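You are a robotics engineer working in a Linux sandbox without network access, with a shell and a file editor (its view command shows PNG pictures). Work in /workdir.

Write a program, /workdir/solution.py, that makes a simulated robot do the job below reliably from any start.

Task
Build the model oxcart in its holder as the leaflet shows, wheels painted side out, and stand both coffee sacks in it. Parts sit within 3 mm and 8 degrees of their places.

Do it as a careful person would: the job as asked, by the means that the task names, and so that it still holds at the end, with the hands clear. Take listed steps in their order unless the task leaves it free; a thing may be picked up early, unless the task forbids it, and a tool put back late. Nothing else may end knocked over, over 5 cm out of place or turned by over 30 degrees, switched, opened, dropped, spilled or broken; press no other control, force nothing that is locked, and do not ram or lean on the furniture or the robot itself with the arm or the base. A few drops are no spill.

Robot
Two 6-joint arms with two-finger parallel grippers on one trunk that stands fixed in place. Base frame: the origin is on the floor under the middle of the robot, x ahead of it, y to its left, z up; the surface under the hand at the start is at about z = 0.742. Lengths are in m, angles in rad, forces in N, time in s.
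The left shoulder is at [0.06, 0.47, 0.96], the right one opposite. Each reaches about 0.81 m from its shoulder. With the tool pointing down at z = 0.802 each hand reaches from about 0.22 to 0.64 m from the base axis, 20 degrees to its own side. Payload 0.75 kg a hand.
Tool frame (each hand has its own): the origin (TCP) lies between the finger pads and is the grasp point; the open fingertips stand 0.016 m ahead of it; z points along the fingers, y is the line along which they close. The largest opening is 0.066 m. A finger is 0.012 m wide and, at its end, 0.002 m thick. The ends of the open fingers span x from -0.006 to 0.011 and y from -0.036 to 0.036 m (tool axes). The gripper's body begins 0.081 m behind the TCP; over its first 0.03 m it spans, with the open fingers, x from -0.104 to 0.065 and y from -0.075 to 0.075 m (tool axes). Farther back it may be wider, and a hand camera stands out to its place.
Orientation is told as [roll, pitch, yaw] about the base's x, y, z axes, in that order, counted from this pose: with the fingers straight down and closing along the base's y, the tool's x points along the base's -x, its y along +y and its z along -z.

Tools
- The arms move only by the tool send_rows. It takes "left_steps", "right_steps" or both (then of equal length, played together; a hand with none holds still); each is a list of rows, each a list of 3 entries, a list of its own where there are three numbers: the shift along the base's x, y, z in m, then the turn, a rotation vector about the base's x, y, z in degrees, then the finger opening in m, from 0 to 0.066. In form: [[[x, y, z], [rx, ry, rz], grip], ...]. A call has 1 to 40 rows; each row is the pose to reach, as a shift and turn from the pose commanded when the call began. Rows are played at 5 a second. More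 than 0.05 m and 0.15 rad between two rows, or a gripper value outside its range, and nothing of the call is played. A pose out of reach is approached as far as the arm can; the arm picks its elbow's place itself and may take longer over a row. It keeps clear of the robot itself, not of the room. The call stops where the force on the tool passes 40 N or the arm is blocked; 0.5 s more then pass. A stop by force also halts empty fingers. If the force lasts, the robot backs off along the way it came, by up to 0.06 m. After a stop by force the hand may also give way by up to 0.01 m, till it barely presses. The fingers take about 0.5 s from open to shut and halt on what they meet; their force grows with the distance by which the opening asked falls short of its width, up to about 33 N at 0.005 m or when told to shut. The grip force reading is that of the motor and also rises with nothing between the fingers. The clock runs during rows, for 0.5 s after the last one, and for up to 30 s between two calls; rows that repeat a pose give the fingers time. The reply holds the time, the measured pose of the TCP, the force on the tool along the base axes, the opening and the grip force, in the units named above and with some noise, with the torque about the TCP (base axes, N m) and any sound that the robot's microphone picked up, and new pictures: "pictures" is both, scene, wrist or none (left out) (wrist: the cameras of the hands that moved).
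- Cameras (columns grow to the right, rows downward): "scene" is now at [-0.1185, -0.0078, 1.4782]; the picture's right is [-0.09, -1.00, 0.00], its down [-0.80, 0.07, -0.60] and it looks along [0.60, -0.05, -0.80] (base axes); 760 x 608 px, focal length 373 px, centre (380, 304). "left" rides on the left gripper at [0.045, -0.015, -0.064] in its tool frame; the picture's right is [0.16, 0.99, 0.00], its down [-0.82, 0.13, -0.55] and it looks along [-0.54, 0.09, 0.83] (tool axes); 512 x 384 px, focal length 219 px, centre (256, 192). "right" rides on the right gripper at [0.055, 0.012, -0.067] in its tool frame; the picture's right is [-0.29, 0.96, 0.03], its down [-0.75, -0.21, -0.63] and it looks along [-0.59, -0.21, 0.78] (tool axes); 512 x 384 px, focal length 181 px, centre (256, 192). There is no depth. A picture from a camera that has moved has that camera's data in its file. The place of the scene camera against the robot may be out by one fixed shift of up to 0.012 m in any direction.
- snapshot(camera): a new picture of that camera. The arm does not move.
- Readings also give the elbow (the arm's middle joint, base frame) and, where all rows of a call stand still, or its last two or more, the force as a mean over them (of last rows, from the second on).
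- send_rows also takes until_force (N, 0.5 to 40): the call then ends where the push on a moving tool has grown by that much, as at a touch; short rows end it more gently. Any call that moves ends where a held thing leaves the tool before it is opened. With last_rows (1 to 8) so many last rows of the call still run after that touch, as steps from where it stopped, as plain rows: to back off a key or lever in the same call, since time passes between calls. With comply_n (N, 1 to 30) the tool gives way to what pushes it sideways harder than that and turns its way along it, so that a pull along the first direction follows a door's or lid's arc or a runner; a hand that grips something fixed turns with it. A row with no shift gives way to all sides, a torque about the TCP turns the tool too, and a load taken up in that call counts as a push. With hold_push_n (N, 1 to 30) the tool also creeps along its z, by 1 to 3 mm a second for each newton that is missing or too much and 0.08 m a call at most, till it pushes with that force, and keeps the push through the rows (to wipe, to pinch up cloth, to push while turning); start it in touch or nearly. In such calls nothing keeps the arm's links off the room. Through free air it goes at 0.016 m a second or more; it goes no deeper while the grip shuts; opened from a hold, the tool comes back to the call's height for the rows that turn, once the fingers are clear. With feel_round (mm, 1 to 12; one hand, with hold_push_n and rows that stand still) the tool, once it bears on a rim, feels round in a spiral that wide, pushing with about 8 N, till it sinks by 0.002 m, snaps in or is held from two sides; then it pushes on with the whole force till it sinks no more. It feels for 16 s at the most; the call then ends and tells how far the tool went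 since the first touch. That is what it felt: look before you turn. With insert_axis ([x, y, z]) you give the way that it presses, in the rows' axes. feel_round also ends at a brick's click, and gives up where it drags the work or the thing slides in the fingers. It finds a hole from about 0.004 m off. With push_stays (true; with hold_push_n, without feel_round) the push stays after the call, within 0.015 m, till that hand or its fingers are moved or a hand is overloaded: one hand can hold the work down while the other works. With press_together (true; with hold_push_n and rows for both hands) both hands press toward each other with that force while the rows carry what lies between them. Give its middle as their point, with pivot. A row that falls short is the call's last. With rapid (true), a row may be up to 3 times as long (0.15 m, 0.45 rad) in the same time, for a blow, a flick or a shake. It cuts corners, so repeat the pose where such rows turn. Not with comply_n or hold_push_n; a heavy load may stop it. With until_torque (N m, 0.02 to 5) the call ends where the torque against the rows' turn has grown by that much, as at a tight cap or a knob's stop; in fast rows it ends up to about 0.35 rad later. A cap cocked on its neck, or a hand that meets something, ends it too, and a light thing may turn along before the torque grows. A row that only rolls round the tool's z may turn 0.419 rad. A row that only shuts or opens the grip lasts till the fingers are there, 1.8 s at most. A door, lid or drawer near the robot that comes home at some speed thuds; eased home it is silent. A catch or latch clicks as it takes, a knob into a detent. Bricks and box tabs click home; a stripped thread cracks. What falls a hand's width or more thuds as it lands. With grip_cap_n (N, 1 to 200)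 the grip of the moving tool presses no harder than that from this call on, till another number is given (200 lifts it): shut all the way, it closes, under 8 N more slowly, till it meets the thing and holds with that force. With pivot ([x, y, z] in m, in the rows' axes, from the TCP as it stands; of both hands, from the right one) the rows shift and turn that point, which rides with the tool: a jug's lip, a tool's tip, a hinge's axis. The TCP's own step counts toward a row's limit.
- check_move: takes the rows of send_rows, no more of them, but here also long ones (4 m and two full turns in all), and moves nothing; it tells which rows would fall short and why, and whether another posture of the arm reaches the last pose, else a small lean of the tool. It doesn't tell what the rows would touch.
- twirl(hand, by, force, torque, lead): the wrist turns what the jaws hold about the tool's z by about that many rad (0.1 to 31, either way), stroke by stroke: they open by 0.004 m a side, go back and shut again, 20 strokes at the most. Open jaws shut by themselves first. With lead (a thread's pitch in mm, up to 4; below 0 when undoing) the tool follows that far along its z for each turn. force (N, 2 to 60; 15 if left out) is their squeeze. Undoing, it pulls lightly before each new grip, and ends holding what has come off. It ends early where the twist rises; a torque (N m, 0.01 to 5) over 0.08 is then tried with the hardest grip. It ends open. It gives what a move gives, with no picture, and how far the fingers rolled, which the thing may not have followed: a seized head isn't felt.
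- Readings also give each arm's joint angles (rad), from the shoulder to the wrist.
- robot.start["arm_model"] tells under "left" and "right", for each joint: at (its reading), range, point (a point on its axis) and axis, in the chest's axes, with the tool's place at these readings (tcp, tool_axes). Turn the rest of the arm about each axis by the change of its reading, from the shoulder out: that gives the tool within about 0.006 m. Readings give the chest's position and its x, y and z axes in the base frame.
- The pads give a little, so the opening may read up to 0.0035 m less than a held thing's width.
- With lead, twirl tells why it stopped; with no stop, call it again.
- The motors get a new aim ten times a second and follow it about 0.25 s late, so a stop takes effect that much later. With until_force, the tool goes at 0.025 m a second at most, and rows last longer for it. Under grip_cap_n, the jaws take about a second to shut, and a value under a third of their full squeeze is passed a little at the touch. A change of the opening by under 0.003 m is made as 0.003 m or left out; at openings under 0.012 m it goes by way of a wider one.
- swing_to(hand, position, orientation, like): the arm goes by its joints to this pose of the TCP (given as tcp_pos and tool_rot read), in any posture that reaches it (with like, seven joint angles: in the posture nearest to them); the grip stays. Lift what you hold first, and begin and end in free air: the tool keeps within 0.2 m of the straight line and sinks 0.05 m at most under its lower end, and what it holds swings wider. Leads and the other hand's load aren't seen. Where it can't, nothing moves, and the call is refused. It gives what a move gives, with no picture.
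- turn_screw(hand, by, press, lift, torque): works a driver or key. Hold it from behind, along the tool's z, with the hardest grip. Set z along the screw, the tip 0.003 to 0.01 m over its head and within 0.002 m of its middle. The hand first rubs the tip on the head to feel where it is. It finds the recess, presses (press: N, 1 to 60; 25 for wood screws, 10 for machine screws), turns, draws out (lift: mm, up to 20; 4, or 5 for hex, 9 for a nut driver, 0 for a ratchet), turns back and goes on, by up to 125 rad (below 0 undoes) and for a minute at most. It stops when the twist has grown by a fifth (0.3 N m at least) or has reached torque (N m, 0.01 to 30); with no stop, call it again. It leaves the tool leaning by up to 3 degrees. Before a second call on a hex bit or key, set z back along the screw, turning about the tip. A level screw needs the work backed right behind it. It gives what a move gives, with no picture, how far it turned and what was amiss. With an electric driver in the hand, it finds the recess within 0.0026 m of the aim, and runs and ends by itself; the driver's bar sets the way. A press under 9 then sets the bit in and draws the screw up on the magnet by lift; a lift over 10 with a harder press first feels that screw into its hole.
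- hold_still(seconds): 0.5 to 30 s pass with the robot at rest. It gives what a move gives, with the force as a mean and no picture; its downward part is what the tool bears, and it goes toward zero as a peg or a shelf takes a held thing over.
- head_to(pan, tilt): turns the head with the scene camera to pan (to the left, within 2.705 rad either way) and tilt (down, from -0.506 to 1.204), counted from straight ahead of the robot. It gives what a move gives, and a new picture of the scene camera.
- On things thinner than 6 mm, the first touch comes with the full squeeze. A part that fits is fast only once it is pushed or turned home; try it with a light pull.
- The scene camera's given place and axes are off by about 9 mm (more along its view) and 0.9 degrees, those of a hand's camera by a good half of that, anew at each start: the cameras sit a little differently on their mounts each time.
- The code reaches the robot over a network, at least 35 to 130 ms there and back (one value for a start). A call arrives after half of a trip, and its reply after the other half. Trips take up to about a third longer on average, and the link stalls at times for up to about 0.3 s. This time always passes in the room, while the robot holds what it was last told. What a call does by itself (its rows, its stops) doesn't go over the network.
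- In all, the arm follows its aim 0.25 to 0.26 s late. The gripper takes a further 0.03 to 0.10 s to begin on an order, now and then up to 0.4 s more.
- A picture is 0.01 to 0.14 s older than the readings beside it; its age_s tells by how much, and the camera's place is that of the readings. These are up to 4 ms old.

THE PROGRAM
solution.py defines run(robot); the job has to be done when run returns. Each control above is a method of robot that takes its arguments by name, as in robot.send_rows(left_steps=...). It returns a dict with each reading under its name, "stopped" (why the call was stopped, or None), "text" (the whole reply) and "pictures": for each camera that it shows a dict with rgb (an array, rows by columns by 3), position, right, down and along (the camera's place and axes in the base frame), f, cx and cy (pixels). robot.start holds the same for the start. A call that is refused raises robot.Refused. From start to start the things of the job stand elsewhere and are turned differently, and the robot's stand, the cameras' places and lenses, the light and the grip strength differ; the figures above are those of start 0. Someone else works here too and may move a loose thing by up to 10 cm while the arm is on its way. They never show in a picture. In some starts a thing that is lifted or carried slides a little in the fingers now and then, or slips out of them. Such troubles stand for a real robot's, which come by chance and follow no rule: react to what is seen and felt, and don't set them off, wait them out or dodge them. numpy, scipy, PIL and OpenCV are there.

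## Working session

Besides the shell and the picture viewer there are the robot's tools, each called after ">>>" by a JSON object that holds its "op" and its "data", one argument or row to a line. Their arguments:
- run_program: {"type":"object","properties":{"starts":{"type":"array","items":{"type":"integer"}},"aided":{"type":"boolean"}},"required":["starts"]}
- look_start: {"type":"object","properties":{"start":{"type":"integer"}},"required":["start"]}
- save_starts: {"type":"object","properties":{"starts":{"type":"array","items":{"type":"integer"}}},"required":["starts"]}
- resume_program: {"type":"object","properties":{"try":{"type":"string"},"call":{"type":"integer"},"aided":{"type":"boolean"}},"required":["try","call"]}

Start 0 reads:
clock: 0.0
left_tcp_pos: [0.3577, 0.2157, 1.0556]
left_tool_rot: [0.01, 0.011, -0.002]
left_contact_force: [-0.2, 0.2, -0.2]
left_wrist_torque: [0.0, -0.01, 0.01]
left_finger_gap: 0.0661
left_gripper_force: 0.1
left_joint angles: [0.707, 0.119, 0.0, 1.438, 0.0, 1.6, 0.705]
left_elbow: [0.1321, 0.4089, 1.251]
right_tcp_pos: [0.2803, -0.065, 1.0435]
right_tool_rot: [-0.016, 0.009, 0.005]
right_contact_force: [-0.8, 0.2, -0.2]
right_wrist_torque: [0.03, 0.02, -0.04]
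right_finger_gap: 0.0661
right_gripper_force: 0.0
right_joint angles: [1.072, 0.377, 0.0, 1.107, 0.002, 1.677, 1.066]
right_elbow: [0.1389, -0.3239, 1.2169]
chest position: [0.0002, 0.0001, 0.9601]
chest axes: [[1.0, 0.0, 0.0], [0.0, 1.0, 0.0], [0.0, 0.0, 1.0]]
head pan, tilt: [-0.087, 0.927]
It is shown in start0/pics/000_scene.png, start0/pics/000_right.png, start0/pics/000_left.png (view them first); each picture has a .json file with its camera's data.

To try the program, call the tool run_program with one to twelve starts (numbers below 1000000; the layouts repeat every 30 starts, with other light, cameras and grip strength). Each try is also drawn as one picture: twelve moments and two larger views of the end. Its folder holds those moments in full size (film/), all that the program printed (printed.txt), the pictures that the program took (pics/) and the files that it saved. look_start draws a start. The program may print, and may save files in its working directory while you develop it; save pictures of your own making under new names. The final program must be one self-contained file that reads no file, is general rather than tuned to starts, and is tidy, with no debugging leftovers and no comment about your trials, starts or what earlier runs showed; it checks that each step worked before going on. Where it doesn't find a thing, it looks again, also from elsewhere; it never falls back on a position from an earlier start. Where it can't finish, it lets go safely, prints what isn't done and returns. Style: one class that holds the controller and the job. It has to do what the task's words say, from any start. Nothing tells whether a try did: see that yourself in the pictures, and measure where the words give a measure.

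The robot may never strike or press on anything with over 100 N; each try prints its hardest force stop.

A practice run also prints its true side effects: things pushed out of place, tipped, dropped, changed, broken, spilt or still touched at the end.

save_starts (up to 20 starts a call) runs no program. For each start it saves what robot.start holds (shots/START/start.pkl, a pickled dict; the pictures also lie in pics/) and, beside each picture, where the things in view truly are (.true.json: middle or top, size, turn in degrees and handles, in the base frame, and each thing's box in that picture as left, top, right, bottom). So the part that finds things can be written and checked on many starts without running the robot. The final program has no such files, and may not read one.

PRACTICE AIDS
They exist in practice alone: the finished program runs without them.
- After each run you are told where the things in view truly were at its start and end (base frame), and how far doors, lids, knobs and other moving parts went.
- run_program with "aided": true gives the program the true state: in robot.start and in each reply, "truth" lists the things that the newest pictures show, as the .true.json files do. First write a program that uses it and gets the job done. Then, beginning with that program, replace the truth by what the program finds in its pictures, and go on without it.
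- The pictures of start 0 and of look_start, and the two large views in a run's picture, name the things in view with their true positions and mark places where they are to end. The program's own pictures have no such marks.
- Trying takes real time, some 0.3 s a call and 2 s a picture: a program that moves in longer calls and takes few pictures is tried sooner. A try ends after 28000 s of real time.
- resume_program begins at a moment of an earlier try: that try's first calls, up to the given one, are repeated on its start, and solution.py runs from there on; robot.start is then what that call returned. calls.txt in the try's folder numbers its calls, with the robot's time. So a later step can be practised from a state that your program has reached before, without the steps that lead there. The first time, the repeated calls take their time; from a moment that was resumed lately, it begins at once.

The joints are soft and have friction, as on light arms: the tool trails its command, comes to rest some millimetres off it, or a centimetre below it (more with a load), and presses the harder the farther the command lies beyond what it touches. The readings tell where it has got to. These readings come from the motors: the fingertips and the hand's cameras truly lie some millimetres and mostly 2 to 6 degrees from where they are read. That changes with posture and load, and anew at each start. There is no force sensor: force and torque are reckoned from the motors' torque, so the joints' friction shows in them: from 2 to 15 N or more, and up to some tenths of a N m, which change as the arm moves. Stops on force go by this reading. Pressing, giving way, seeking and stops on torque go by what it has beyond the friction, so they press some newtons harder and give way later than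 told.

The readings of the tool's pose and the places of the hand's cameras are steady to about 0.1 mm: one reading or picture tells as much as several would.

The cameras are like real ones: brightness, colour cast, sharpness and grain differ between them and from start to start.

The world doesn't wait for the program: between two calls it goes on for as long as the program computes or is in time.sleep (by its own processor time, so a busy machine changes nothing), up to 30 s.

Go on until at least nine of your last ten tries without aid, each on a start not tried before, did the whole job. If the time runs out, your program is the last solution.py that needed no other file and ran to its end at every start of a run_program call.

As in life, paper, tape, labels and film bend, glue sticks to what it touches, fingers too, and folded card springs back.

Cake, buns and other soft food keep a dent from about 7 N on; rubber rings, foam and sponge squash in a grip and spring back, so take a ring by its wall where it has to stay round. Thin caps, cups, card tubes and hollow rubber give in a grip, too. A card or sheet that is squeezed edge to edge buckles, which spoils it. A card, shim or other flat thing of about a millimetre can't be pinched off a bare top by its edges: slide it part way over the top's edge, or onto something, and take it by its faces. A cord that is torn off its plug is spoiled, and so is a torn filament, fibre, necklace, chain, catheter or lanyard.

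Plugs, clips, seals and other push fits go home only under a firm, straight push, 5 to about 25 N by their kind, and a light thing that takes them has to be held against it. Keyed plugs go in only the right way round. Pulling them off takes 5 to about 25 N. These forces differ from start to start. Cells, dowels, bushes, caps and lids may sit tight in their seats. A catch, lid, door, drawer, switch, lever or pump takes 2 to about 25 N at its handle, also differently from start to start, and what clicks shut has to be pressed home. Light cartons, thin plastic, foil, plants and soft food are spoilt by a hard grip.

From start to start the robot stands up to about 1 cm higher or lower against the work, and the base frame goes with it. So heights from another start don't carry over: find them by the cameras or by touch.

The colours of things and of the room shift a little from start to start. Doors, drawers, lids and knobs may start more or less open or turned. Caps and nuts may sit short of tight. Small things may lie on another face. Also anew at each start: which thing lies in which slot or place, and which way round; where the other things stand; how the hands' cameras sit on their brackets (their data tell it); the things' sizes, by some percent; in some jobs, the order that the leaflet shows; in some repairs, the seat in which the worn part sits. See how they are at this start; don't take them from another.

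```bash
cd /workdir; ls -laR . | head -50; cat start0/pics/*.json; nproc; free -g; python3 -c "import sys, cv2, scipy, numpy; print(sys.version, cv2.__version__, scipy.__version__, numpy.__version__)"
```

```text
.:
total 16
drwxr-xr-x  4 agent agent 4096 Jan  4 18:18 .
drwxr-xr-x 22 root  root  4096 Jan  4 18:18 ..
drwxr-xr-x  2 agent agent 4096 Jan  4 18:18 pics
drwxr-xr-x  3 agent agent 4096 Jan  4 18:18 start0

./pics:
total 8
drwxr-xr-x 2 agent agent 4096 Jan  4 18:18 .
drwxr-xr-x 4 agent agent 4096 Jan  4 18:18 ..

./start0:
total 12
drwxr-xr-x 3 agent agent 4096 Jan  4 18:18 .
drwxr-xr-x 4 agent agent 4096 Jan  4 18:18 ..
drwxr-xr-x 2 agent agent 4096 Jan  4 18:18 pics

./start0/pics:
total 1160
drwxr-xr-x 2 agent agent   4096 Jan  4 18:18 .
drwxr-xr-x 3 agent agent   4096 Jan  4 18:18 ..
-rw-r--r-- 1 agent agent    197 Jan  1  1970 000_left.json
-rw-r--r-- 1 agent agent 324188 Jan  1  1970 000_left.png
-rw-r--r-- 1 agent agent    200 Jan  1  1970 000_right.json
-rw-r--r-- 1 agent agent 285664 Jan  1  1970 000_right.png
-rw-r--r-- 1 agent agent    201 Jan  1  1970 000_scene.json
-rw-r--r-- 1 agent agent 551153 Jan  1  1970 000_scene.png
{"position": [0.3148, 0.1993, 1.1192], "right": [-0.162, 0.9867, 0.0159], "down": [0.8302, 0.1276, 0.5426], "along": [0.5333, 0.1011, -0.8398], "f": 219.2, "cx": 256.0, "cy": 192.0, "age_s": 0.108}{"position": [0.2271, -0.0525, 1.1102], "right": [0.2845, 0.9573, -0.052], "down": [0.7593, -0.1919, 0.6218], "along": [0.5853, -0.2164, -0.7814], "f": 181.1, "cx": 256.0, "cy": 192.0, "age_s": 0.097}{"position": [-0.1185, -0.0078, 1.4782], "right": [-0.0867, -0.9962, 0.0], "down": [-0.7968, 0.0694, -0.6002], "along": [0.5979, -0.0521, -0.7999], "f": 373.3, "cx": 380.0, "cy": 304.0, "age_s": 0.105}2
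               total        used        free      shared  buff/cache   available
Mem:               3           0           3           0           0           3
Swap:              0           0           0
3.13.15 (main, Aug  5 2026, 12:25:43) [GCC 15.3.0] 4.12.0 1.16.1 2.3.5
```

View /workdir/start0/pics/000_scene.png

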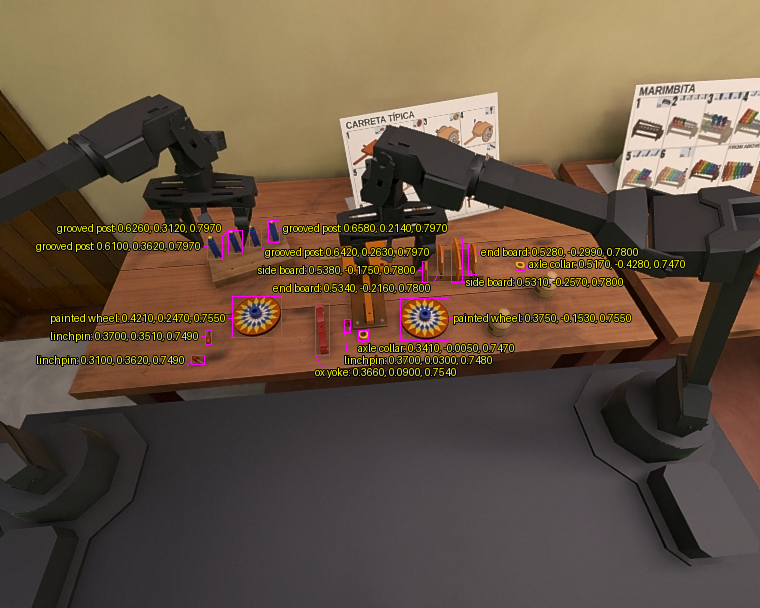

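View /workdir/start0/pics/000_right.png

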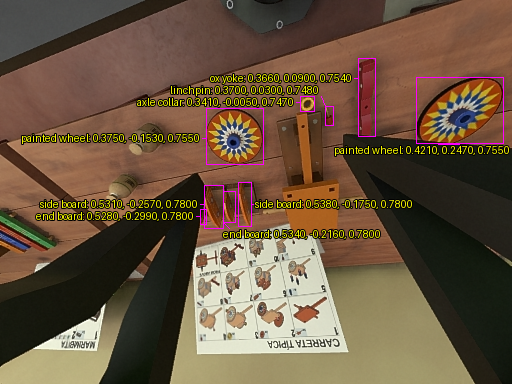

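View /workdir/start0/pics/000_left.png

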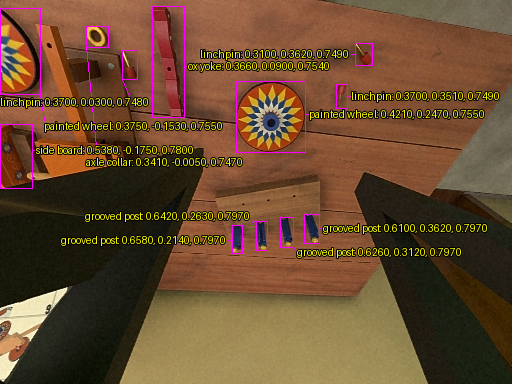

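>>> {"op": "save_starts", "data": {
  "starts": [0,1,2,3,4,5,6,7,8,9,10,11,12,13,14,15,16,17,18,19]
}}

```text
shots/0: start.pkl, pics/000_scene.true.json, pics/000_right.true.json, pics/000_left.true.json
shots/1: start.pkl, pics/000_scene.true.json, pics/000_right.true.json, pics/000_left.true.json
shots/2: start.pkl, pics/000_scene.true.json, pics/000_right.true.json, pics/000_left.true.json
shots/3: start.pkl, pics/000_scene.true.json, pics/000_right.true.json, pics/000_left.true.json
shots/4: start.pkl, pics/000_scene.true.json, pics/000_right.true.json, pics/000_left.true.json
shots/5: start.pkl, pics/000_scene.true.json, pics/000_right.true.json, pics/000_left.true.json
shots/6: start.pkl, pics/000_scene.true.json, pics/000_right.true.json, pics/000_left.true.json
shots/7: start.pkl, pics/000_scene.true.json, pics/000_right.true.json, pics/000_left.true.json
shots/8: start.pkl, pics/000_scene.true.json, pics/000_right.true.json, pics/000_left.true.json
shots/9: start.pkl, pics/000_scene.true.json, pics/000_right.true.json, pics/000_left.true.json
shots/10: start.pkl, pics/000_scene.true.json, pics/000_right.true.json, pics/000_left.true.json
shots/11: start.pkl, pics/000_scene.true.json, pics/000_right.true.json, pics/000_left.true.json
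shots/12: start.pkl, pics/000_scene.true.json, pics/000_right.true.json, pics/000_left.true.json
shots/13: start.pkl, pics/000_scene.true.json, pics/000_right.true.json, pics/000_left.true.json
shots/14: start.pkl, pics/000_scene.true.json, pics/000_right.true.json, pics/000_left.true.json
shots/15: start.pkl, pics/000_scene.true.json, pics/000_right.true.json, pics/000_left.true.json
shots/16: start.pkl, pics/000_scene.true.json, pics/000_right.true.json, pics/000_left.true.json
shots/17: start.pkl, pics/000_scene.true.json, pics/000_right.true.json, pics/000_left.true.json
shots/18: start.pkl, pics/000_scene.true.json, pics/000_right.true.json, pics/000_left.true.json
shots/19: start.pkl, pics/000_scene.true.json, pics/000_right.true.json, pics/000_left.true.json
```

>>> {"op": "look_start", "data": {
  "start": 1
}}

```text
clock: 0.0
left_tcp_pos: [0.3191, 0.2695, 1.0755]
left_tool_rot: [0.009, 0.012, -0.002]
left_contact_force: [0.0, -1.2, 1.0]
left_wrist_torque: [-0.01, -0.04, 0.01]
left_finger_gap: 0.0661
left_gripper_force: 0.0
left_joint angles: [0.658, -0.094, 0.0, 1.63, 0.0, 1.623, 0.654]
left_elbow: [0.084, 0.451, 1.264]
right_tcp_pos: [0.3477, -0.0559, 1.0275]
right_tool_rot: [-0.017, 0.01, 0.004]
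right_contact_force: [0.5, 0.4, -0.3]
right_wrist_torque: [0.08, 0.0, -0.01]
right_finger_gap: 0.0661
right_gripper_force: 0.1
right_joint angles: [0.963, 0.569, 0.0, 0.846, 0.0, 1.747, 0.958]
right_elbow: [0.1811, -0.2961, 1.181]
chest position: [0.0001, 0.0001, 0.96]
chest axes: [[1.0, 0.0, 0.0], [0.0, 1.0, 0.0], [0.0, 0.0, 1.0]]
head pan, tilt: [0.082, 0.977]
pictures: runs/002_start1/pics/000_scene.png, runs/002_start1/pics/000_right.png, runs/002_start1/pics/000_left.png
```

```bash
cd /workdir; cat shots/0/pics/000_scene.true.json; echo; cat shots/0/pics/000_right.true.json; echo; ls shots/0/pics; python3 -c "
import pickle
d=pickle.load(open('shots/0/start.pkl','rb'))
for k,v in d.items():
    if k!='pictures': print(k,':',v)
print({k:{a:(b if a!='rgb' else b.shape) for a,b in v.items()} for k,v in d['pictures'].items()})
"
```

```text
{"time_s": 0.0, "things": [{"name": "painted wheel", "centre": [0.421, 0.247, 0.755], "size": [0.114, 0.114, 0.025], "yaw": -83.0, "tilt": 0, "foot_top_z": [0.742, 0.767], "box": [232, 296, 281, 337]}, {"name": "axle collar", "centre": [0.341, -0.005, 0.747], "size": [0.023, 0.022, 0.009], "yaw": 93.0, "tilt": 0, "foot_top_z": [0.742, 0.752], "box": [358, 330, 368, 340]}, {"name": "painted wheel", "centre": [0.375, -0.153, 0.755], "size": [0.114, 0.114, 0.025], "yaw": 58.0, "tilt": 0, "foot_top_z": [0.742, 0.767], "box": [400, 298, 449, 340]}, {"name": "axle collar", "centre": [0.517, -0.428, 0.747], "size": [0.023, 0.022, 0.009], "yaw": -105.0, "tilt": 0, "foot_top_z": [0.742, 0.752], "box": [515, 261, 525, 270]}, {"name": "grooved post", "centre": [0.61, 0.362, 0.797], "size": [0.017, 0.017, 0.08], "yaw": 108.0, "tilt": 0, "foot_top_z": [0.757, 0.837], "box": [207, 235, 222, 259]}, {"name": "grooved post", "centre": [0.626, 0.312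, 0.797], "size": [0.017, 0.017, 0.08], "yaw": 110.0, "tilt": 0, "foot_top_z": [0.757, 0.837], "box": [228, 230, 242, 253]}, {"name": "grooved post", "centre": [0.642, 0.263, 0.797], "size": [0.017, 0.017, 0.08], "yaw": -164.0, "tilt": 0, "foot_top_z": [0.757, 0.837], "box": [249, 225, 261, 247]}, {"name": "grooved post", "centre": [0.658, 0.214, 0.797], "size": [0.017, 0.017, 0.08], "yaw": 14.0, "tilt": 0, "foot_top_z": [0.757, 0.837], "box": [268, 220, 279, 242]}, {"name": "linchpin", "centre": [0.37, 0.351, 0.749], "size": [0.012, 0.012, 0.035], "yaw": -84.0, "tilt": 90, "foot_top_z": [0.742, 0.755], "box": [205, 330, 211, 344]}, {"name": "linchpin", "centre": [0.31, 0.362, 0.749], "size": [0.012, 0.012, 0.035], "yaw": 145.0, "tilt": 90, "foot_top_z": [0.742, 0.755], "box": [191, 355, 204, 364]}, {"name": "linchpin", "centre": [0.37, 0.03, 0.748], "size": [0.012, 0.012, 0.035], "yaw": -76.0, "tilt": 90, "foot_top_z": [0.741, 0.756], "box": [344, 319, 350, 332]}, {"name": "side board", "centre": [0.538, -0.175, 0.78], "size": [0.115, 0.005, 0.059], "yaw": 175.0, "tilt": 0, "foot_top_z": [0.751, 0.81], "box": [422, 261, 427, 282]}, {"name": "side board", "centre": [0.531, -0.257, 0.78], "size": [0.115, 0.005, 0.059], "yaw": 175.0, "tilt": 0, "foot_top_z": [0.751, 0.81], "box": [451, 237, 462, 282]}, {"name": "end board", "centre": [0.534, -0.216, 0.78], "size": [0.069, 0.005, 0.059], "yaw": 175.0, "tilt": 0, "foot_top_z": [0.751, 0.81], "box": [437, 243, 443, 275]}, {"name": "end board", "centre": [0.528, -0.299, 0.78], "size": [0.069, 0.005, 0.059], "yaw": 175.0, "tilt": 0, "foot_top_z": [0.751, 0.81], "box": [468, 243, 477, 274]}, {"name": "ox yoke", "centre": [0.366, 0.09, 0.754], "size": [0.137, 0.017, 0.023], "yaw": -174.0, "tilt": 0, "foot_top_z": [0.742, 0.765],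 "box": [315, 303, 329, 355]}]}
{"time_s": 0.0, "things": [{"name": "painted wheel", "centre": [0.421, 0.247, 0.755], "size": [0.114, 0.114, 0.025], "yaw": -83.0, "tilt": 0, "foot_top_z": [0.742, 0.767], "box": [416, 77, 503, 143]}, {"name": "axle collar", "centre": [0.341, -0.005, 0.747], "size": [0.023, 0.022, 0.009], "yaw": 93.0, "tilt": 0, "foot_top_z": [0.742, 0.752], "box": [300, 96, 314, 111]}, {"name": "painted wheel", "centre": [0.375, -0.153, 0.755], "size": [0.114, 0.114, 0.025], "yaw": 58.0, "tilt": 0, "foot_top_z": [0.742, 0.767], "box": [206, 108, 263, 164]}, {"name": "axle collar", "centre": [0.517, -0.428, 0.747], "size": [0.023, 0.022, 0.009], "yaw": -105.0, "tilt": 0, "foot_top_z": [0.742, 0.752]}, {"name": "grooved post", "centre": [0.61, 0.362, 0.797], "size": [0.017, 0.017, 0.08], "yaw": 108.0, "tilt": 0, "foot_top_z": [0.757, 0.837]}, {"name": "grooved post", "centre": [0.626, 0.312, 0.797], "size": [0.017, 0.017, 0.08], "yaw": 110.0, "tilt": 0, "foot_top_z": [0.757, 0.837]}, {"name": "grooved post", "centre": [0.642, 0.263, 0.797], "size": [0.017, 0.017, 0.08], "yaw": -164.0, "tilt": 0, "foot_top_z": [0.757, 0.837]}, {"name": "grooved post", "centre": [0.658, 0.214, 0.797], "size": [0.017, 0.017, 0.08], "yaw": 14.0, "tilt": 0, "foot_top_z": [0.757, 0.837]}, {"name": "linchpin", "centre": [0.37, 0.351, 0.749], "size": [0.012, 0.012, 0.035], "yaw": -84.0, "tilt": 90, "foot_top_z": [0.742, 0.755]}, {"name": "linchpin", "centre": [0.31, 0.362, 0.749], "size": [0.012, 0.012, 0.035], "yaw": 145.0, "tilt": 90, "foot_top_z": [0.742, 0.755]}, {"name": "linchpin", "centre": [0.37, 0.03, 0.748], "size": [0.012, 0.012, 0.035], "yaw": -76.0, "tilt": 90, "foot_top_z": [0.741, 0.756], "box": [325, 106, 333, 125]}, {"name": "side board", "centre": [0.538, -0.175,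 0.78], "size": [0.115, 0.005, 0.059], "yaw": 175.0, "tilt": 0, "foot_top_z": [0.751, 0.81], "box": [238, 182, 251, 226]}, {"name": "side board", "centre": [0.531, -0.257, 0.78], "size": [0.115, 0.005, 0.059], "yaw": 175.0, "tilt": 0, "foot_top_z": [0.751, 0.81], "box": [204, 185, 223, 228]}, {"name": "end board", "centre": [0.534, -0.216, 0.78], "size": [0.069, 0.005, 0.059], "yaw": 175.0, "tilt": 0, "foot_top_z": [0.751, 0.81], "box": [223, 191, 235, 222]}, {"name": "end board", "centre": [0.528, -0.299, 0.78], "size": [0.069, 0.005, 0.059], "yaw": 175.0, "tilt": 0, "foot_top_z": [0.751, 0.81], "box": [200, 209, 206, 224]}, {"name": "ox yoke", "centre": [0.366, 0.09, 0.754], "size": [0.137, 0.017, 0.023], "yaw": -174.0, "tilt": 0, "foot_top_z": [0.742, 0.765], "box": [358, 58, 375, 136]}]}
000_left.json
000_left.png
000_left.true.json
000_right.json
000_right.png
000_right.true.json
000_scene.json
000_scene.png
000_scene.true.json
stopped : None
text : clock: 0.0
left_tcp_pos: [0.3577, 0.2157, 1.0556]
left_tool_rot: [0.01, 0.011, -0.002]
left_contact_force: [-0.2, 0.2, -0.2]
left_wrist_torque: [0.0, -0.01, 0.01]
left_finger_gap: 0.0661
left_gripper_force: 0.1
left_joint angles: [0.707, 0.119, 0.0, 1.438, 0.0, 1.6, 0.705]
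left_elbow: [0.1321, 0.4089, 1.251]
right_tcp_pos: [0.2803, -0.065, 1.0435]
right_tool_rot: [-0.016, 0.009, 0.005]
right_contact_force: [-0.8, 0.2, -0.2]
right_wrist_torque: [0.03, 0.02, -0.04]
right_finger_gap: 0.0661
right_gripper_force: 0.0
right_joint angles: [1.072, 0.377, 0.0, 1.107, 0.002, 1.677, 1.066]
right_elbow: [0.1389, -0.3239, 1.2169]
chest position: [0.0002, 0.0001, 0.9601]
chest axes: [[1.0, 0.0, 0.0], [0.0, 1.0, 0.0], [0.0, 0.0, 1.0]]
head pan, tilt: [-0.087, 0.927]
clock : 0.0
left_tcp_pos : [0.3577, 0.2157, 1.0556]
left_tool_rot : [0.01, 0.011, -0.002]
left_contact_force : [-0.2, 0.2, -0.2]
left_wrist_torque : [0.0, -0.01, 0.01]
left_finger_gap : 0.0661
left_gripper_force : 0.1
left_joint angles : [0.707, 0.119, 0.0, 1.438, 0.0, 1.6, 0.705]
left_elbow : [0.1321, 0.4089, 1.251]
right_tcp_pos : [0.2803, -0.065, 1.0435]
right_tool_rot : [-0.016, 0.009, 0.005]
right_contact_force : [-0.8, 0.2, -0.2]
right_wrist_torque : [0.03, 0.02, -0.04]
right_finger_gap : 0.0661
right_gripper_force : 0.0
right_joint angles : [1.072, 0.377, 0.0, 1.107, 0.002, 1.677, 1.066]
right_elbow : [0.1389, -0.3239, 1.2169]
chest position : [0.0002, 0.0001, 0.9601]
chest axes : [[1.0, 0.0, 0.0], [0.0, 1.0, 0.0], [0.0, 0.0, 1.0]]
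head pan, tilt : [-0.087, 0.927]
arm_model : {'left': {'at': [0.70721, 0.11851, 0.0, 1.4378, -0.00052, 1.60082, 0.70424], 'range': [[-3.05433, 3.05433], [-1.81514, 1.22173], [0.0, 0.0], [0.03491, 3.10669], [-3.05433, 3.05433], [-1.8326, 2.19911], [-3.05433, 3.05433]], 'point': [[0.06, 0.47, -0.0481], [0.06, 0.47, 0.0], [0.06, 0.47, 0.0], [0.1319, 0.4085, 0.2909], [0.2839, 0.2786, 0.2937], [0.3599, 0.2136, 0.2952], [0.3587, 0.2147, 0.1905]], 'axis': [[0.0, 0.0, -1.0], [0.6498, 0.7601, 0.0], [0.0, 0.0, 0.0], [0.6498, 0.7601, 0.0], [-0.7601, 0.6497, -0.0144], [0.6498, 0.7601, 0.0005], [0.0116, -0.0106, 0.9999]], 'slides': [False, False, False, False, False, False, False], 'tcp': [0.3577, 0.2157, 0.0955], 'tool_axes': [[-0.9999, 0.0021, 0.0108], [0.0022, 0.9999, 0.0106], [-0.0108, 0.0106, -0.9999]]}, 'right': {'at': [1.07216, 0.37734, 0.0, 1.10602, 0.00105, 1.67709, 1.06675], 'range': [[-3.05433, 3.05433], [-1.81514, 1.22173], [0.0, 0.0], [0.03491, 3.10669], [-3.05433, 3.05433], [-1.8326, 2.19911], [-3.05433, 3.05433]], 'point': [[0.06, -0.47, -0.048], [0.06, -0.47, 0.0], [0.06, -0.47, 0.0], [0.1393, -0.3243, 0.257], [0.2346, -0.1493, 0.2744], [0.2822, -0.0618, 0.2832], [0.2812, -0.0635, 0.1785]], 'axis': [[0.0, 0.0, 1.0], [-0.8783, 0.4782, 0.0], [0.0, 0.0, 0.0], [-0.8783, 0.4782, 0.0], [0.4764, 0.8749, 0.0874], [-0.8783, 0.4781, 0.001], [-0.0098, -0.016, -0.9998]], 'slides': [False, False, False, False, False, False, False], 'tcp': [0.2803, -0.065, 0.0835], 'tool_axes': [[-0.9999, -0.0047, 0.0091], [-0.0048, 0.9999, -0.0159], [-0.009, -0.016, -0.9998]]}}
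{'scene': {'position': array([-0.1185, -0.0078,  1.4782]), 'right': array([-0.0867, -0.9962,  0.    ]), 'down': array([-0.7968,  0.0694, -0.6002]), 'along': array([ 0.5979, -0.0521, -0.7999]), 'f': 373.3, 'cx': 380.0, 'cy': 304.0, 'age_s': 0.105, 'rgb': (608, 760, 3)}, 'right': {'position': array([ 0.2271, -0.0525,  1.1102]), 'right': array([ 0.2845,  0.9573, -0.052 ]), 'down': array([ 0.7593, -0.1919,  0.6218]), 'along': array([ 0.5853, -0.2164, -0.7814]), 'f': 181.1, 'cx': 256.0, 'cy': 192.0, 'age_s': 0.097, 'rgb': (384, 512, 3)}, 'left': {'position': array([0.3148, 0.1993, 1.1192]), 'right': array([-0.162 ,  0.9867,  0.0159]), 'down': array([0.8302, 0.1276, 0.5426]), 'along': array([ 0.5333,  0.1011, -0.8398]), 'f': 219.2, 'cx': 256.0, 'cy': 192.0, 'age_s': 0.108, 'rgb': (384, 512, 3)}}
```

View /workdir/runs/002_start1/pics/000_scene.png

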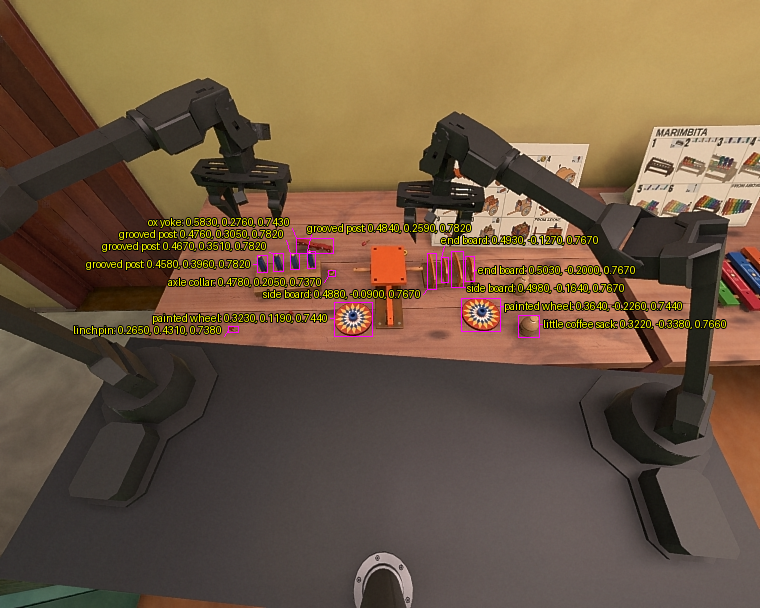

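>>> {"op": "save_starts", "data": {
  "starts": [20,21,22,23,24,25,26,27,28,29]
}}

```text
shots/20: start.pkl, pics/000_scene.true.json, pics/000_right.true.json, pics/000_left.true.json
shots/21: start.pkl, pics/000_scene.true.json, pics/000_right.true.json, pics/000_left.true.json
shots/22: start.pkl, pics/000_scene.true.json, pics/000_right.true.json, pics/000_left.true.json
shots/23: start.pkl, pics/000_scene.true.json, pics/000_right.true.json, pics/000_left.true.json
shots/24: start.pkl, pics/000_scene.true.json, pics/000_right.true.json, pics/000_left.true.json
shots/25: start.pkl, pics/000_scene.true.json, pics/000_right.true.json, pics/000_left.true.json
shots/26: start.pkl, pics/000_scene.true.json, pics/000_right.true.json, pics/000_left.true.json
shots/27: start.pkl, pics/000_scene.true.json, pics/000_right.true.json, pics/000_left.true.json
shots/28: start.pkl, pics/000_scene.true.json, pics/000_right.true.json, pics/000_left.true.json
shots/29: start.pkl, pics/000_scene.true.json, pics/000_right.true.json, pics/000_left.true.json
```

```bash
cd /workdir; mkdir -p tmp; cat > tmp/ls.py <<'E'
import json,glob
for s in range(30):
    seen={}
    for c in ('scene','left','right'):
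        d=json.load(open(f'shots/{s}/pics/000_{c}.true.json'))
        for t in d['things']:
            seen[(t['name'],tuple(t.get('centre',t.get('top'))))]=t
    print('START',s,len(seen))
    for k,t in sorted(seen.items()):
        print('   ',{a:b for a,b in t.items() if a!='box'}.values().__repr__()[12:])
E
python3 tmp/ls.py > tmp/all.txt; head -100 tmp/all.txt; grep -o "\['[a-z ]*'" tmp/all.txt | sort | uniq -c
```

```text
START 0 16
    ['axle collar', [0.341, -0.005, 0.747], [0.023, 0.022, 0.009], 93.0, 0, [0.742, 0.752]])
    ['axle collar', [0.517, -0.428, 0.747], [0.023, 0.022, 0.009], -105.0, 0, [0.742, 0.752]])
    ['end board', [0.528, -0.299, 0.78], [0.069, 0.005, 0.059], 175.0, 0, [0.751, 0.81]])
    ['end board', [0.534, -0.216, 0.78], [0.069, 0.005, 0.059], 175.0, 0, [0.751, 0.81]])
    ['grooved post', [0.61, 0.362, 0.797], [0.017, 0.017, 0.08], 108.0, 0, [0.757, 0.837]])
    ['grooved post', [0.626, 0.312, 0.797], [0.017, 0.017, 0.08], 110.0, 0, [0.757, 0.837]])
    ['grooved post', [0.642, 0.263, 0.797], [0.017, 0.017, 0.08], -164.0, 0, [0.757, 0.837]])
    ['grooved post', [0.658, 0.214, 0.797], [0.017, 0.017, 0.08], 14.0, 0, [0.757, 0.837]])
    ['linchpin', [0.31, 0.362, 0.749], [0.012, 0.012, 0.035], 145.0, 90, [0.742, 0.755]])
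    ['linchpin', [0.37, 0.03, 0.748], [0.012, 0.012, 0.035], -76.0, 90, [0.741, 0.756]])
    ['linchpin', [0.37, 0.351, 0.749], [0.012, 0.012, 0.035], -84.0, 90, [0.742, 0.755]])
    ['ox yoke', [0.366, 0.09, 0.754], [0.137, 0.017, 0.023], -174.0, 0, [0.742, 0.765]])
    ['painted wheel', [0.375, -0.153, 0.755], [0.114, 0.114, 0.025], 58.0, 0, [0.742, 0.767]])
    ['painted wheel', [0.421, 0.247, 0.755], [0.114, 0.114, 0.025], -83.0, 0, [0.742, 0.767]])
    ['side board', [0.531, -0.257, 0.78], [0.115, 0.005, 0.059], 175.0, 0, [0.751, 0.81]])
    ['side board', [0.538, -0.175, 0.78], [0.115, 0.005, 0.059], 175.0, 0, [0.751, 0.81]])
START 1 16
    ['axle collar', [0.478, 0.205, 0.737], [0.02, 0.019, 0.008], -127.0, 0, [0.733, 0.741]])
    ['axle collar', [0.575, -0.009, 0.737], [0.02, 0.019, 0.008], -146.0, 0, [0.733, 0.741]])
    ['end board', [0.493, -0.127, 0.767], [0.062, 0.005, 0.053], -172.0, 0, [0.74, 0.793]])
    ['end board', [0.503, -0.2, 0.767], [0.062, 0.005, 0.053], -172.0, 0, [0.74, 0.793]])
    ['grooved post', [0.458, 0.396, 0.782], [0.015, 0.015, 0.072], 101.0, 0, [0.746, 0.818]])
    ['grooved post', [0.467, 0.351, 0.782], [0.015, 0.015, 0.072], 101.0, 0, [0.746, 0.818]])
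    ['grooved post', [0.476, 0.305, 0.782], [0.015, 0.015, 0.072], 5.0, 0, [0.746, 0.818]])
    ['grooved post', [0.484, 0.259, 0.782], [0.015, 0.015, 0.072], 101.0, 0, [0.746, 0.818]])
    ['linchpin', [0.265, 0.431, 0.738], [0.011, 0.011, 0.032], 158.0, 90, [0.733, 0.744]])
    ['linchpin', [0.322, 0.285, 0.738], [0.011, 0.011, 0.032], 135.0, 90, [0.733, 0.744]])
    ['little coffee sack', [0.322, -0.338, 0.766], [0.04, 0.04, 0.066], 97.0, 0, [0.733, 0.799]])
    ['ox yoke', [0.583, 0.276, 0.743], [0.123, 0.015, 0.02], -104.0, 0, [0.733, 0.753]])
    ['painted wheel', [0.323, 0.119, 0.744], [0.102, 0.102, 0.022], -103.0, 0, [0.733, 0.755]])
    ['painted wheel', [0.364, -0.226, 0.744], [0.102, 0.102, 0.022], -99.0, 0, [0.733, 0.755]])
    ['side board', [0.488, -0.09, 0.767], [0.103, 0.005, 0.053], 8.0, 0, [0.74, 0.793]])
    ['side board', [0.498, -0.164, 0.767], [0.103, 0.005, 0.053], 8.0, 0, [0.74, 0.793]])
START 2 16
    ['axle collar', [0.335, -0.214, 0.744], [0.022, 0.021, 0.009], -130.0, 0, [0.74, 0.749]])
    ['axle collar', [0.359, 0.169, 0.744], [0.022, 0.021, 0.009], -78.0, 0, [0.74, 0.749]])
    ['end board', [0.51, -0.155, 0.777], [0.068, 0.005, 0.058], -173.0, 0, [0.748, 0.806]])
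    ['end board', [0.52, -0.236, 0.777], [0.068, 0.005, 0.058], -173.0, 0, [0.748, 0.806]])
    ['grooved post', [0.54, 0.241, 0.793], [0.016, 0.016, 0.079], -27.0, 0, [0.754, 0.833]])
    ['grooved post', [0.558, 0.289, 0.793], [0.016, 0.016, 0.079], 69.0, 0, [0.754, 0.833]])
    ['grooved post', [0.577, 0.336, 0.793], [0.016, 0.016, 0.079], 69.0, 0, [0.754, 0.833]])
    ['grooved post', [0.595, 0.384, 0.793], [0.016, 0.016, 0.079], 69.0, 0, [0.754, 0.833]])
    ['linchpin', [0.29, 0.121, 0.746], [0.012, 0.012, 0.035], 136.0, 90, [0.74, 0.752]])
    ['little coffee sack', [0.292, -0.147, 0.776], [0.044, 0.044, 0.073], 120.0, 0, [0.74, 0.812]])
    ['little coffee sack', [0.337, -0.268, 0.776], [0.044, 0.044, 0.073], -9.0, 0, [0.74, 0.812]])
    ['ox yoke', [0.42, 0.477, 0.751], [0.135, 0.016, 0.022], -89.0, 0, [0.74, 0.762]])
    ['painted wheel', [0.335, -0.013, 0.752], [0.112, 0.112, 0.025], 77.0, 0, [0.74, 0.764]])
    ['painted wheel', [0.367, 0.311, 0.752], [0.112, 0.112, 0.025], 91.0, 0, [0.74, 0.764]])
    ['side board', [0.505, -0.115, 0.777], [0.113, 0.005, 0.058], -173.0, 0, [0.748, 0.806]])
    ['side board', [0.515, -0.196, 0.777], [0.113, 0.005, 0.058], -173.0, 0, [0.748, 0.806]])
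START 3 16
    ['axle collar', [0.412, -0.492, 0.746], [0.023, 0.022, 0.009], -44.0, 0, [0.741, 0.75]])
    ['axle collar', [0.497, 0.118, 0.746], [0.023, 0.022, 0.009], 115.0, 0, [0.741, 0.75]])
    ['end board', [0.565, -0.251, 0.779], [0.07, 0.005, 0.06], -163.0, 0, [0.749, 0.809]])
    ['end board', [0.589, -0.332, 0.779], [0.07, 0.005, 0.06], -163.0, 0, [0.749, 0.809]])
    ['grooved post', [0.605, 0.317, 0.796], [0.017, 0.017, 0.081], 98.0, 0, [0.756, 0.837]])
    ['grooved post', [0.612, 0.265, 0.796], [0.017, 0.017, 0.081], 98.0, 0, [0.756, 0.837]])
    ['grooved post', [0.62, 0.213, 0.796], [0.017, 0.017, 0.081], -83.0, 0, [0.756, 0.837]])
    ['grooved post', [0.628, 0.161, 0.796], [0.017, 0.017, 0.081], 94.0, 0, [0.756, 0.837]])
    ['linchpin', [0.395, -0.163, 0.747], [0.013, 0.013, 0.036], -34.0, 90, [0.741, 0.754]])
    ['linchpin', [0.463, 0.199, 0.747], [0.013, 0.013, 0.036], -23.0, 90, [0.739, 0.755]])
    ['linchpin', [0.481, 0.044, 0.747], [0.013, 0.013, 0.036], -67.0, 90, [0.739, 0.755]])
    ['ox yoke', [0.324, 0.228, 0.752], [0.139, 0.017, 0.023], -102.0, 0, [0.741, 0.764]])
    ['painted wheel', [0.334, 0.049, 0.754], [0.116, 0.116, 0.025], 8.0, 0, [0.741, 0.766]])
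    ['painted wheel', [0.433, -0.301, 0.754], [0.116, 0.116, 0.025], -174.0, 0, [0.741, 0.766]])
    ['side board', [0.553, -0.211, 0.779], [0.116, 0.005, 0.06], -163.0, 0, [0.749, 0.809]])
    ['side board', [0.577, -0.291, 0.779], [0.116, 0.005, 0.06], -163.0, 0, [0.749, 0.809]])
START 4 16
    ['axle collar', [0.384, -0.147, 0.74], [0.022, 0.02, 0.009], -104.0, 0, [0.735, 0.744]])
    ['axle collar', [0.425, -0.398, 0.74], [0.022, 0.02, 0.009], -173.0, 0, [0.735, 0.744]])
    ['end board', [0.522, -0.233, 0.771], [0.065, 0.005, 0.056], -152.0, 0, [0.743, 0.799]])
    ['end board', [0.559, -0.302, 0.771], [0.065, 0.005, 0.056], -152.0, 0, [0.743, 0.799]])
    ['grooved post', [0.438, 0.19, 0.787], [0.016, 0.016, 0.075], -120.0, 0, [0.749, 0.824]])
    ['grooved post', [0.466, 0.23, 0.787], [0.016, 0.016, 0.075], 55.0, 0, [0.749, 0.824]])
    ['grooved post', [0.494, 0.27, 0.787], [0.016, 0.016, 0.075], 55.0, 0, [0.749, 0.824]])
    ['grooved post', [0.522, 0.31, 0.787], [0.016, 0.016, 0.075], 55.0, 0, [0.749, 0.824]])
    ['linchpin', [0.328, 0.349, 0.741], [0.012, 0.012, 0.033], -48.0, 90, [0.735, 0.747]])
    ['linchpin', [0.39, 0.041, 0.741], [0.012, 0.012, 0.033], -31.0, 90, [0.735, 0.747]])
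    ['linchpin', [0.525, 0.111, 0.741], [0.012, 0.012, 0.033], 151.0, 90, [0.735, 0.747]])
    ['ox yoke', [0.278, 0.21, 0.746], [0.129, 0.016, 0.022], -158.0, 0, [0.735, 0.757]])
    ['painted wheel', [0.3, 0.124, 0.747], [0.108, 0.108, 0.024], -79.0, 0, [0.735, 0.759]])
    ['painted wheel', [0.402, -0.27, 0.747], [0.108, 0.108, 0.024], -81.0, 0, [0.735, 0.759]])
    ['side board', [0.504, -0.198, 0.771], [0.108, 0.005, 0.056], 28.0, 0, [0.743, 0.799]])
    ['side board', [0.541, -0.267, 0.771], [0.108, 0.005, 0.056], 28.0, 0, [0.743, 0.799]])
START 5 16
    ['axle collar', [0.343, 0.406, 0.738], [0.021, 0.02, 0.009], -76.0, 0, [0.734, 0.743]])
    ['axle collar', [0.519, -0.319, 0.738], [0.021, 0.02, 0.009], -168.0, 0, [0.734, 0.743]])
    ['end board', [0.454, -0.149, 0.769], [0.065, 0.005, 0.056], -179.0, 0, [0.742, 0.797]])
    ['end board', [0.457, -0.227, 0.769], [0.065, 0.005, 0.056], -178.0, 0, [0.742, 0.797]])
    ['grooved post', [0.529, 0.271, 0.785], [0.016, 0.016, 0.075], 88.0, 0, [0.747, 0.823]])
    ['grooved post', [0.531, 0.32, 0.785], [0.016, 0.016, 0.075], 88.0, 0, [0.747, 0.823]])
    ['grooved post', [0.533, 0.369, 0.785], [0.016, 0.016, 0.075], 88.0, 0, [0.747, 0.823]])
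    ['grooved post', [0.534, 0.418, 0.785], [0.016, 0.016, 0.075], 88.0, 0, [0.747, 0.823]])
    ['linchpin', [0.536, 0.216, 0.74], [0.012, 0.012, 0.033], -82.0, 90, [0.734, 0.746]])
    ['linchpin', [0.701, 0.315, 0.74], [0.012, 0.012, 0.033], -125.0, 90, [0.734, 0.746]])
    ['little coffee sack', [0.333, -0.363, 0.768], [0.042, 0.042, 0.069], -33.0, 0, [0.734, 0.803]])
    ['ox yoke', [0.302, 0.529, 0.745], [0.129, 0.016, 0.021], 46.0, 0, [0.734, 0.755]])
    ['painted wheel', [0.257, -0.001, 0.746], [0.107, 0.107, 0.023], 23.0, 0, [0.734, 0.757]])
    ['painted wheel', [0.367, 0.285, 0.746], [0.107, 0.107, 0.023], 103.0, 0, [0.734, 0.757]])
     56 ['axle collar'
     60 ['end board'
    120 ['grooved post'
     80 ['linchpin'
     14 ['little coffee sack'
     30 ['ox yoke'
     60 ['painted wheel'
     60 ['side board'
```

```bash
cd /workdir; python3 -c "
import pickle,cv2,numpy as np
ims=[]
for s in range(12):
    d=pickle.load(open(f'shots/{s}/start.pkl','rb'))
    ims.append(d['pictures']['scene']['rgb'][60:440,60:700,::-1])
cv2.imwrite('tmp/m.png',np.vstack([np.hstack(ims[i*3:i*3+3]) for i in range(4)]))
"
```

```text
(no output)
```

View /workdir/tmp/m.png

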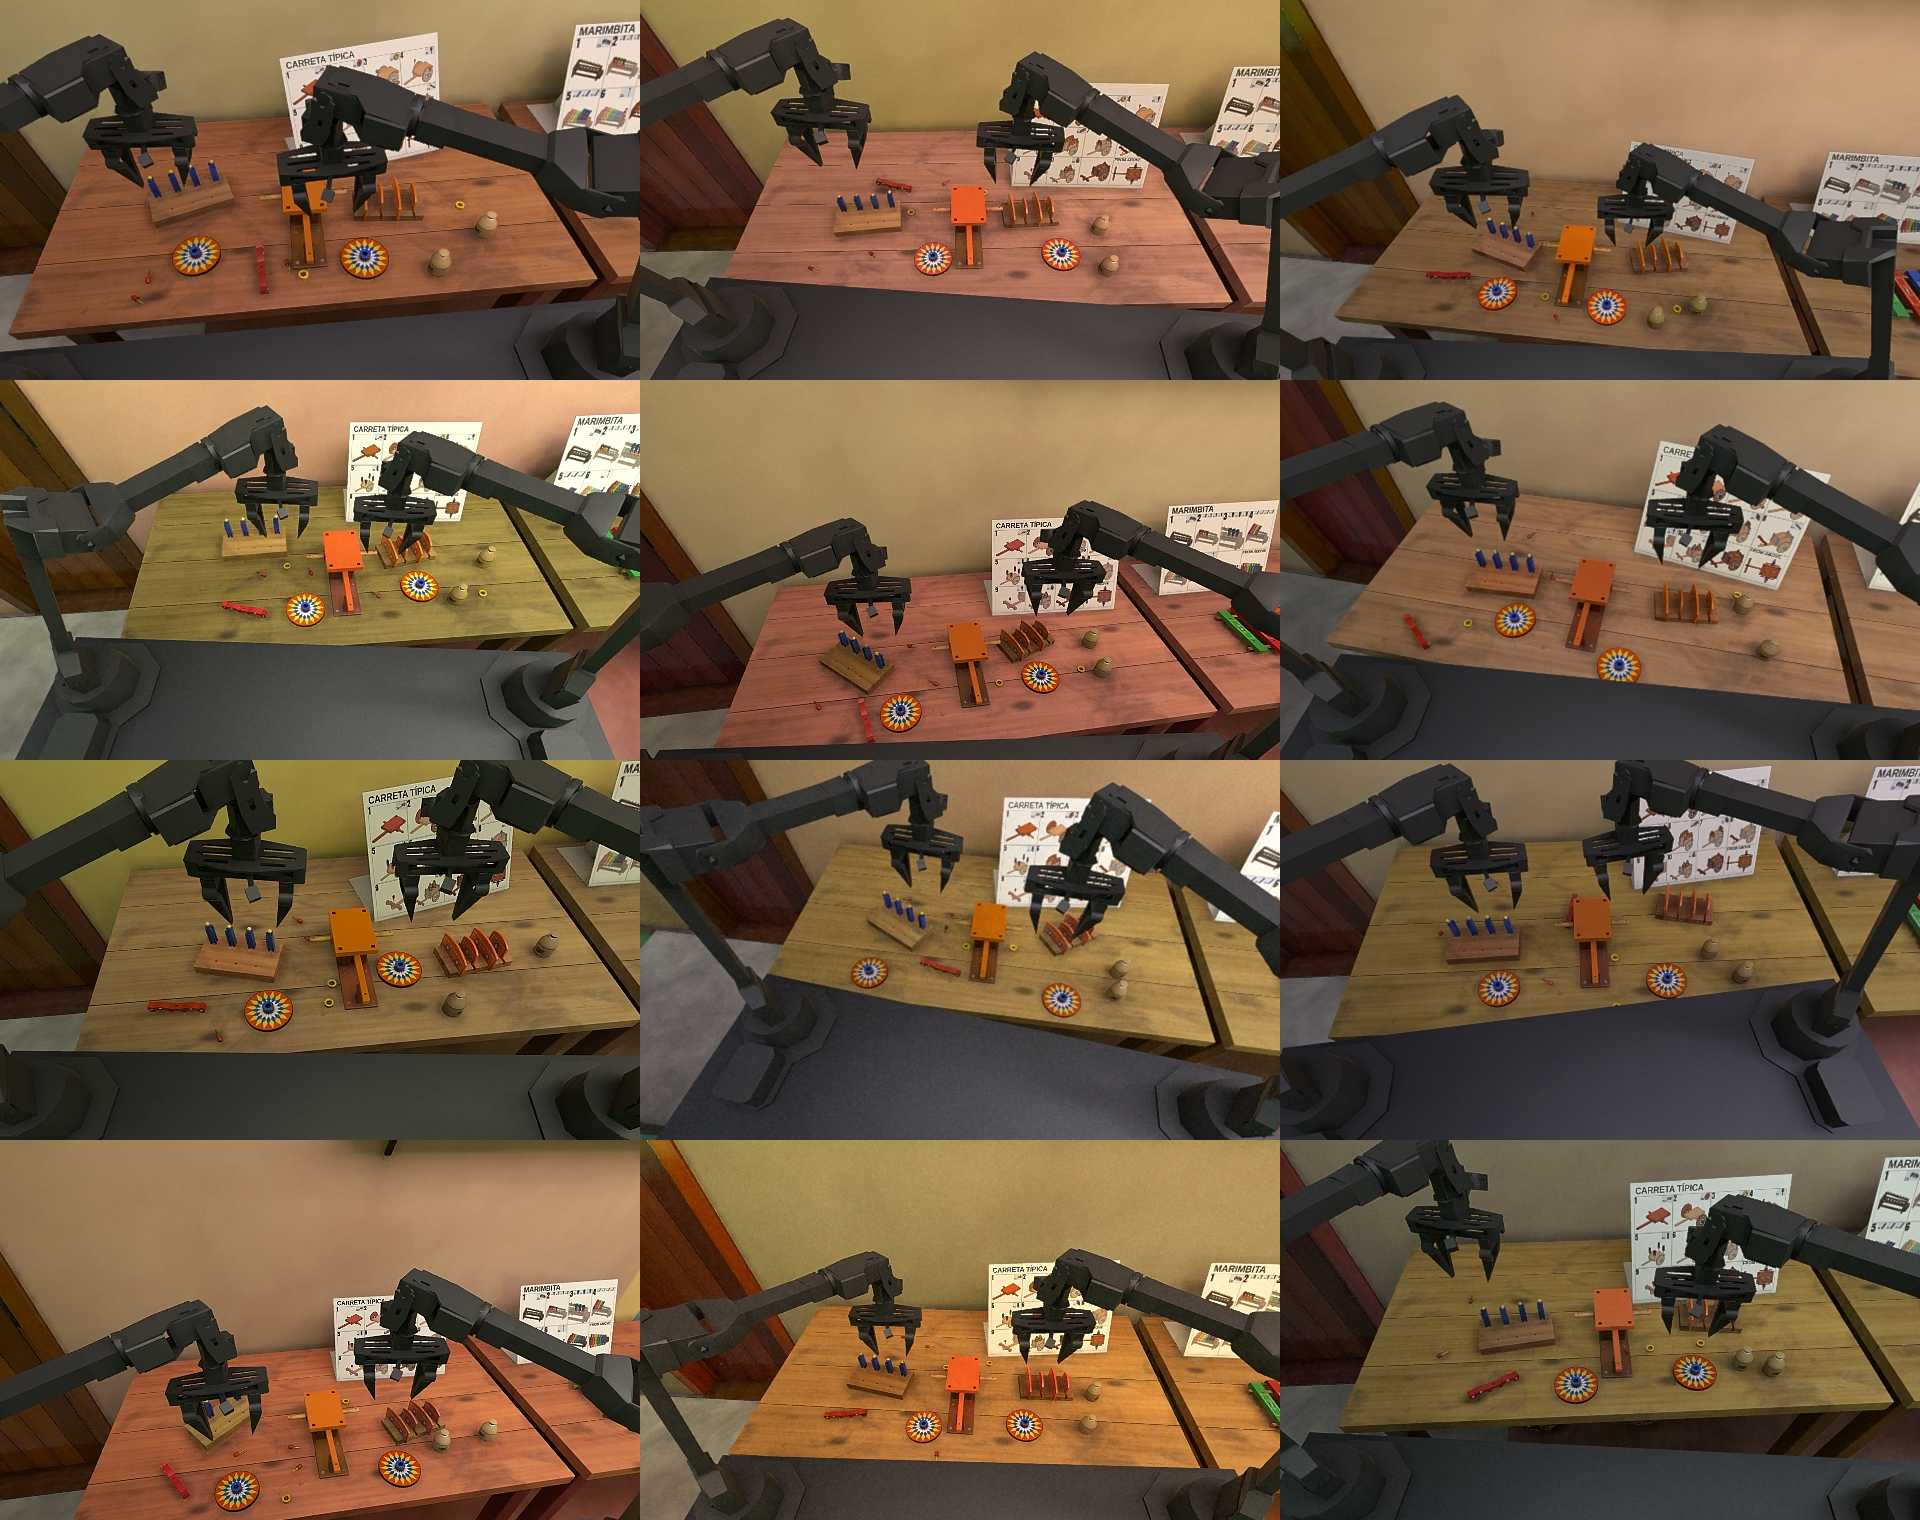

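```bash
cd /workdir; cat > tmp/lf.py <<'E'
import pickle,numpy as np
d=pickle.load(open('shots/0/start.pkl','rb'))
def ray(p,u,v):
    r=p['along']+p['right']*(u-p['cx'])/p['f']+p['down']*(v-p['cy'])/p['f']
    return p['position'],r/np.linalg.norm(r)
def tri(a,b):
    A=0;B=0
    for o,r in (a,b):
        M=np.eye(3)-np.outer(r,r);A=A+M;B=B+M@o
    return np.linalg.solve(A,B)
s=d['pictures']['scene'];r=d['pictures']['right']
print(tri(ray(s,340,118),ray(r,348,351)),tri(ray(s,497,93),ray(r,197,354)),tri(ray(s,499,208),ray(r,193,249)))
for uv in [(346,247),(386,243),(346,272),(386,270),(368,325)]:
    o,q=ray(s,*uv); print(uv,o+q*(0.82-o[2])/q[2])
E
python3 tmp/lf.py
cat > solution.py <<'E'
import numpy as np, pickle, os
from scipy.spatial.transform import Rotation as Rot
R0=np.diag([-1.,1,-1])
def rot_of(rpy): return Rot.from_euler('xyz',rpy).as_matrix()@R0
class A:
    def __init__(s,robot):
        s.r=robot; s.last=robot.start; s.n=0
        s.cmd={h:(np.array(s.last[h+'_tcp_pos']),rot_of(s.last[h+'_tool_rot'])) for h in('left','right')}
        s.g={'left':.066,'right':.066}
        s.cam={}
        for h in s.cmd:
            p=robot.start['pictures'][h]; t,R=s.cmd[h]
            s.cam[h]=(R.T@(p['position']-t),R.T@np.array([p['right'],p['down'],p['along']]).T)
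    def go(s,h,p,R=None,g=None,step=.03,hold=2,**k):
        p0,Ra=s.cmd[h]; R=Ra if R is None else R; g=s.g[h] if g is None else g
        d=np.array(p)-p0; rv=Rot.from_matrix(R@Ra.T).as_rotvec()
        n=int(max(1,np.ceil(np.linalg.norm(d)/step),np.ceil(np.linalg.norm(rv)/.12)))
        rows=[[(d*min(1,i/n)).tolist(),np.degrees(rv*min(1,i/n)).tolist(),g] for i in range(1,n+1+hold)]
        s.last=s.r.send_rows(**{h+'_steps':rows},**k); s.cmd[h]=(np.array(p,float),R); s.g[h]=g
        print('cmd',h,np.round(p,4),'got',s.last[h+'_tcp_pos'],'rot err',np.round(np.degrees(Rot.from_matrix(rot_of(s.last[h+'_tool_rot'])@R.T).as_rotvec()),2),s.last['stopped'],s.last[h+'_contact_force'])
        if s.last.get('pictures'):
            pickle.dump(s.last,open(f'r{s.n:03d}.pkl','wb')); s.n+=1
        return s.last
def run(robot):
    a=A(robot)
    print(os.getcwd())
    print(robot.start.get('truth'))
    a.go('left',[.35,.3,1.05])
    R=rot_of([0,-.35,0.3])
    r=a.go('right',[.6,-.2,.97],R,pictures='both'); print(r['text']); print(r.keys()); print(r.get('truth'))
    for y in (-.1,-.2,-.3):
        for x,z in ((.69,.94),(.66,.86)):
            a.go('right',[x,y,z],R,pictures='wrist')
    a.go('right',[.5,-.2,1.0],rot_of([0,0,0]))
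    a.go('right',[.4,-.3,1.0],rot_of([0,0,0]),pictures='both')
    a.go('left',[.45,0,.95],rot_of([0,.3,0]),pictures='both')
    a.go('left',[.47,0,.88],rot_of([0,.3,0]),pictures='wrist')
    a.go('left',[.38,0,.86],rot_of([0,.3,0]),pictures='wrist')
    a.go('left',[.5,0.1,.86],rot_of([0,0,-1.57]),pictures='both')
E
```

```text
[0.8674511  0.00298114 0.98842731] [ 0.89219919 -0.42735553  1.00557111] [ 0.67650468 -0.41521691  0.78694514]
(346, 247) [0.55755016 0.0182552  0.82      ]
(386, 243) [ 0.56303982 -0.08231379  0.82      ]
(346, 272) [0.47431541 0.02094321 0.82      ]
(386, 270) [ 0.47243863 -0.0735399   0.82      ]
(368, 325) [ 0.32036858 -0.02056848  0.82      ]
```

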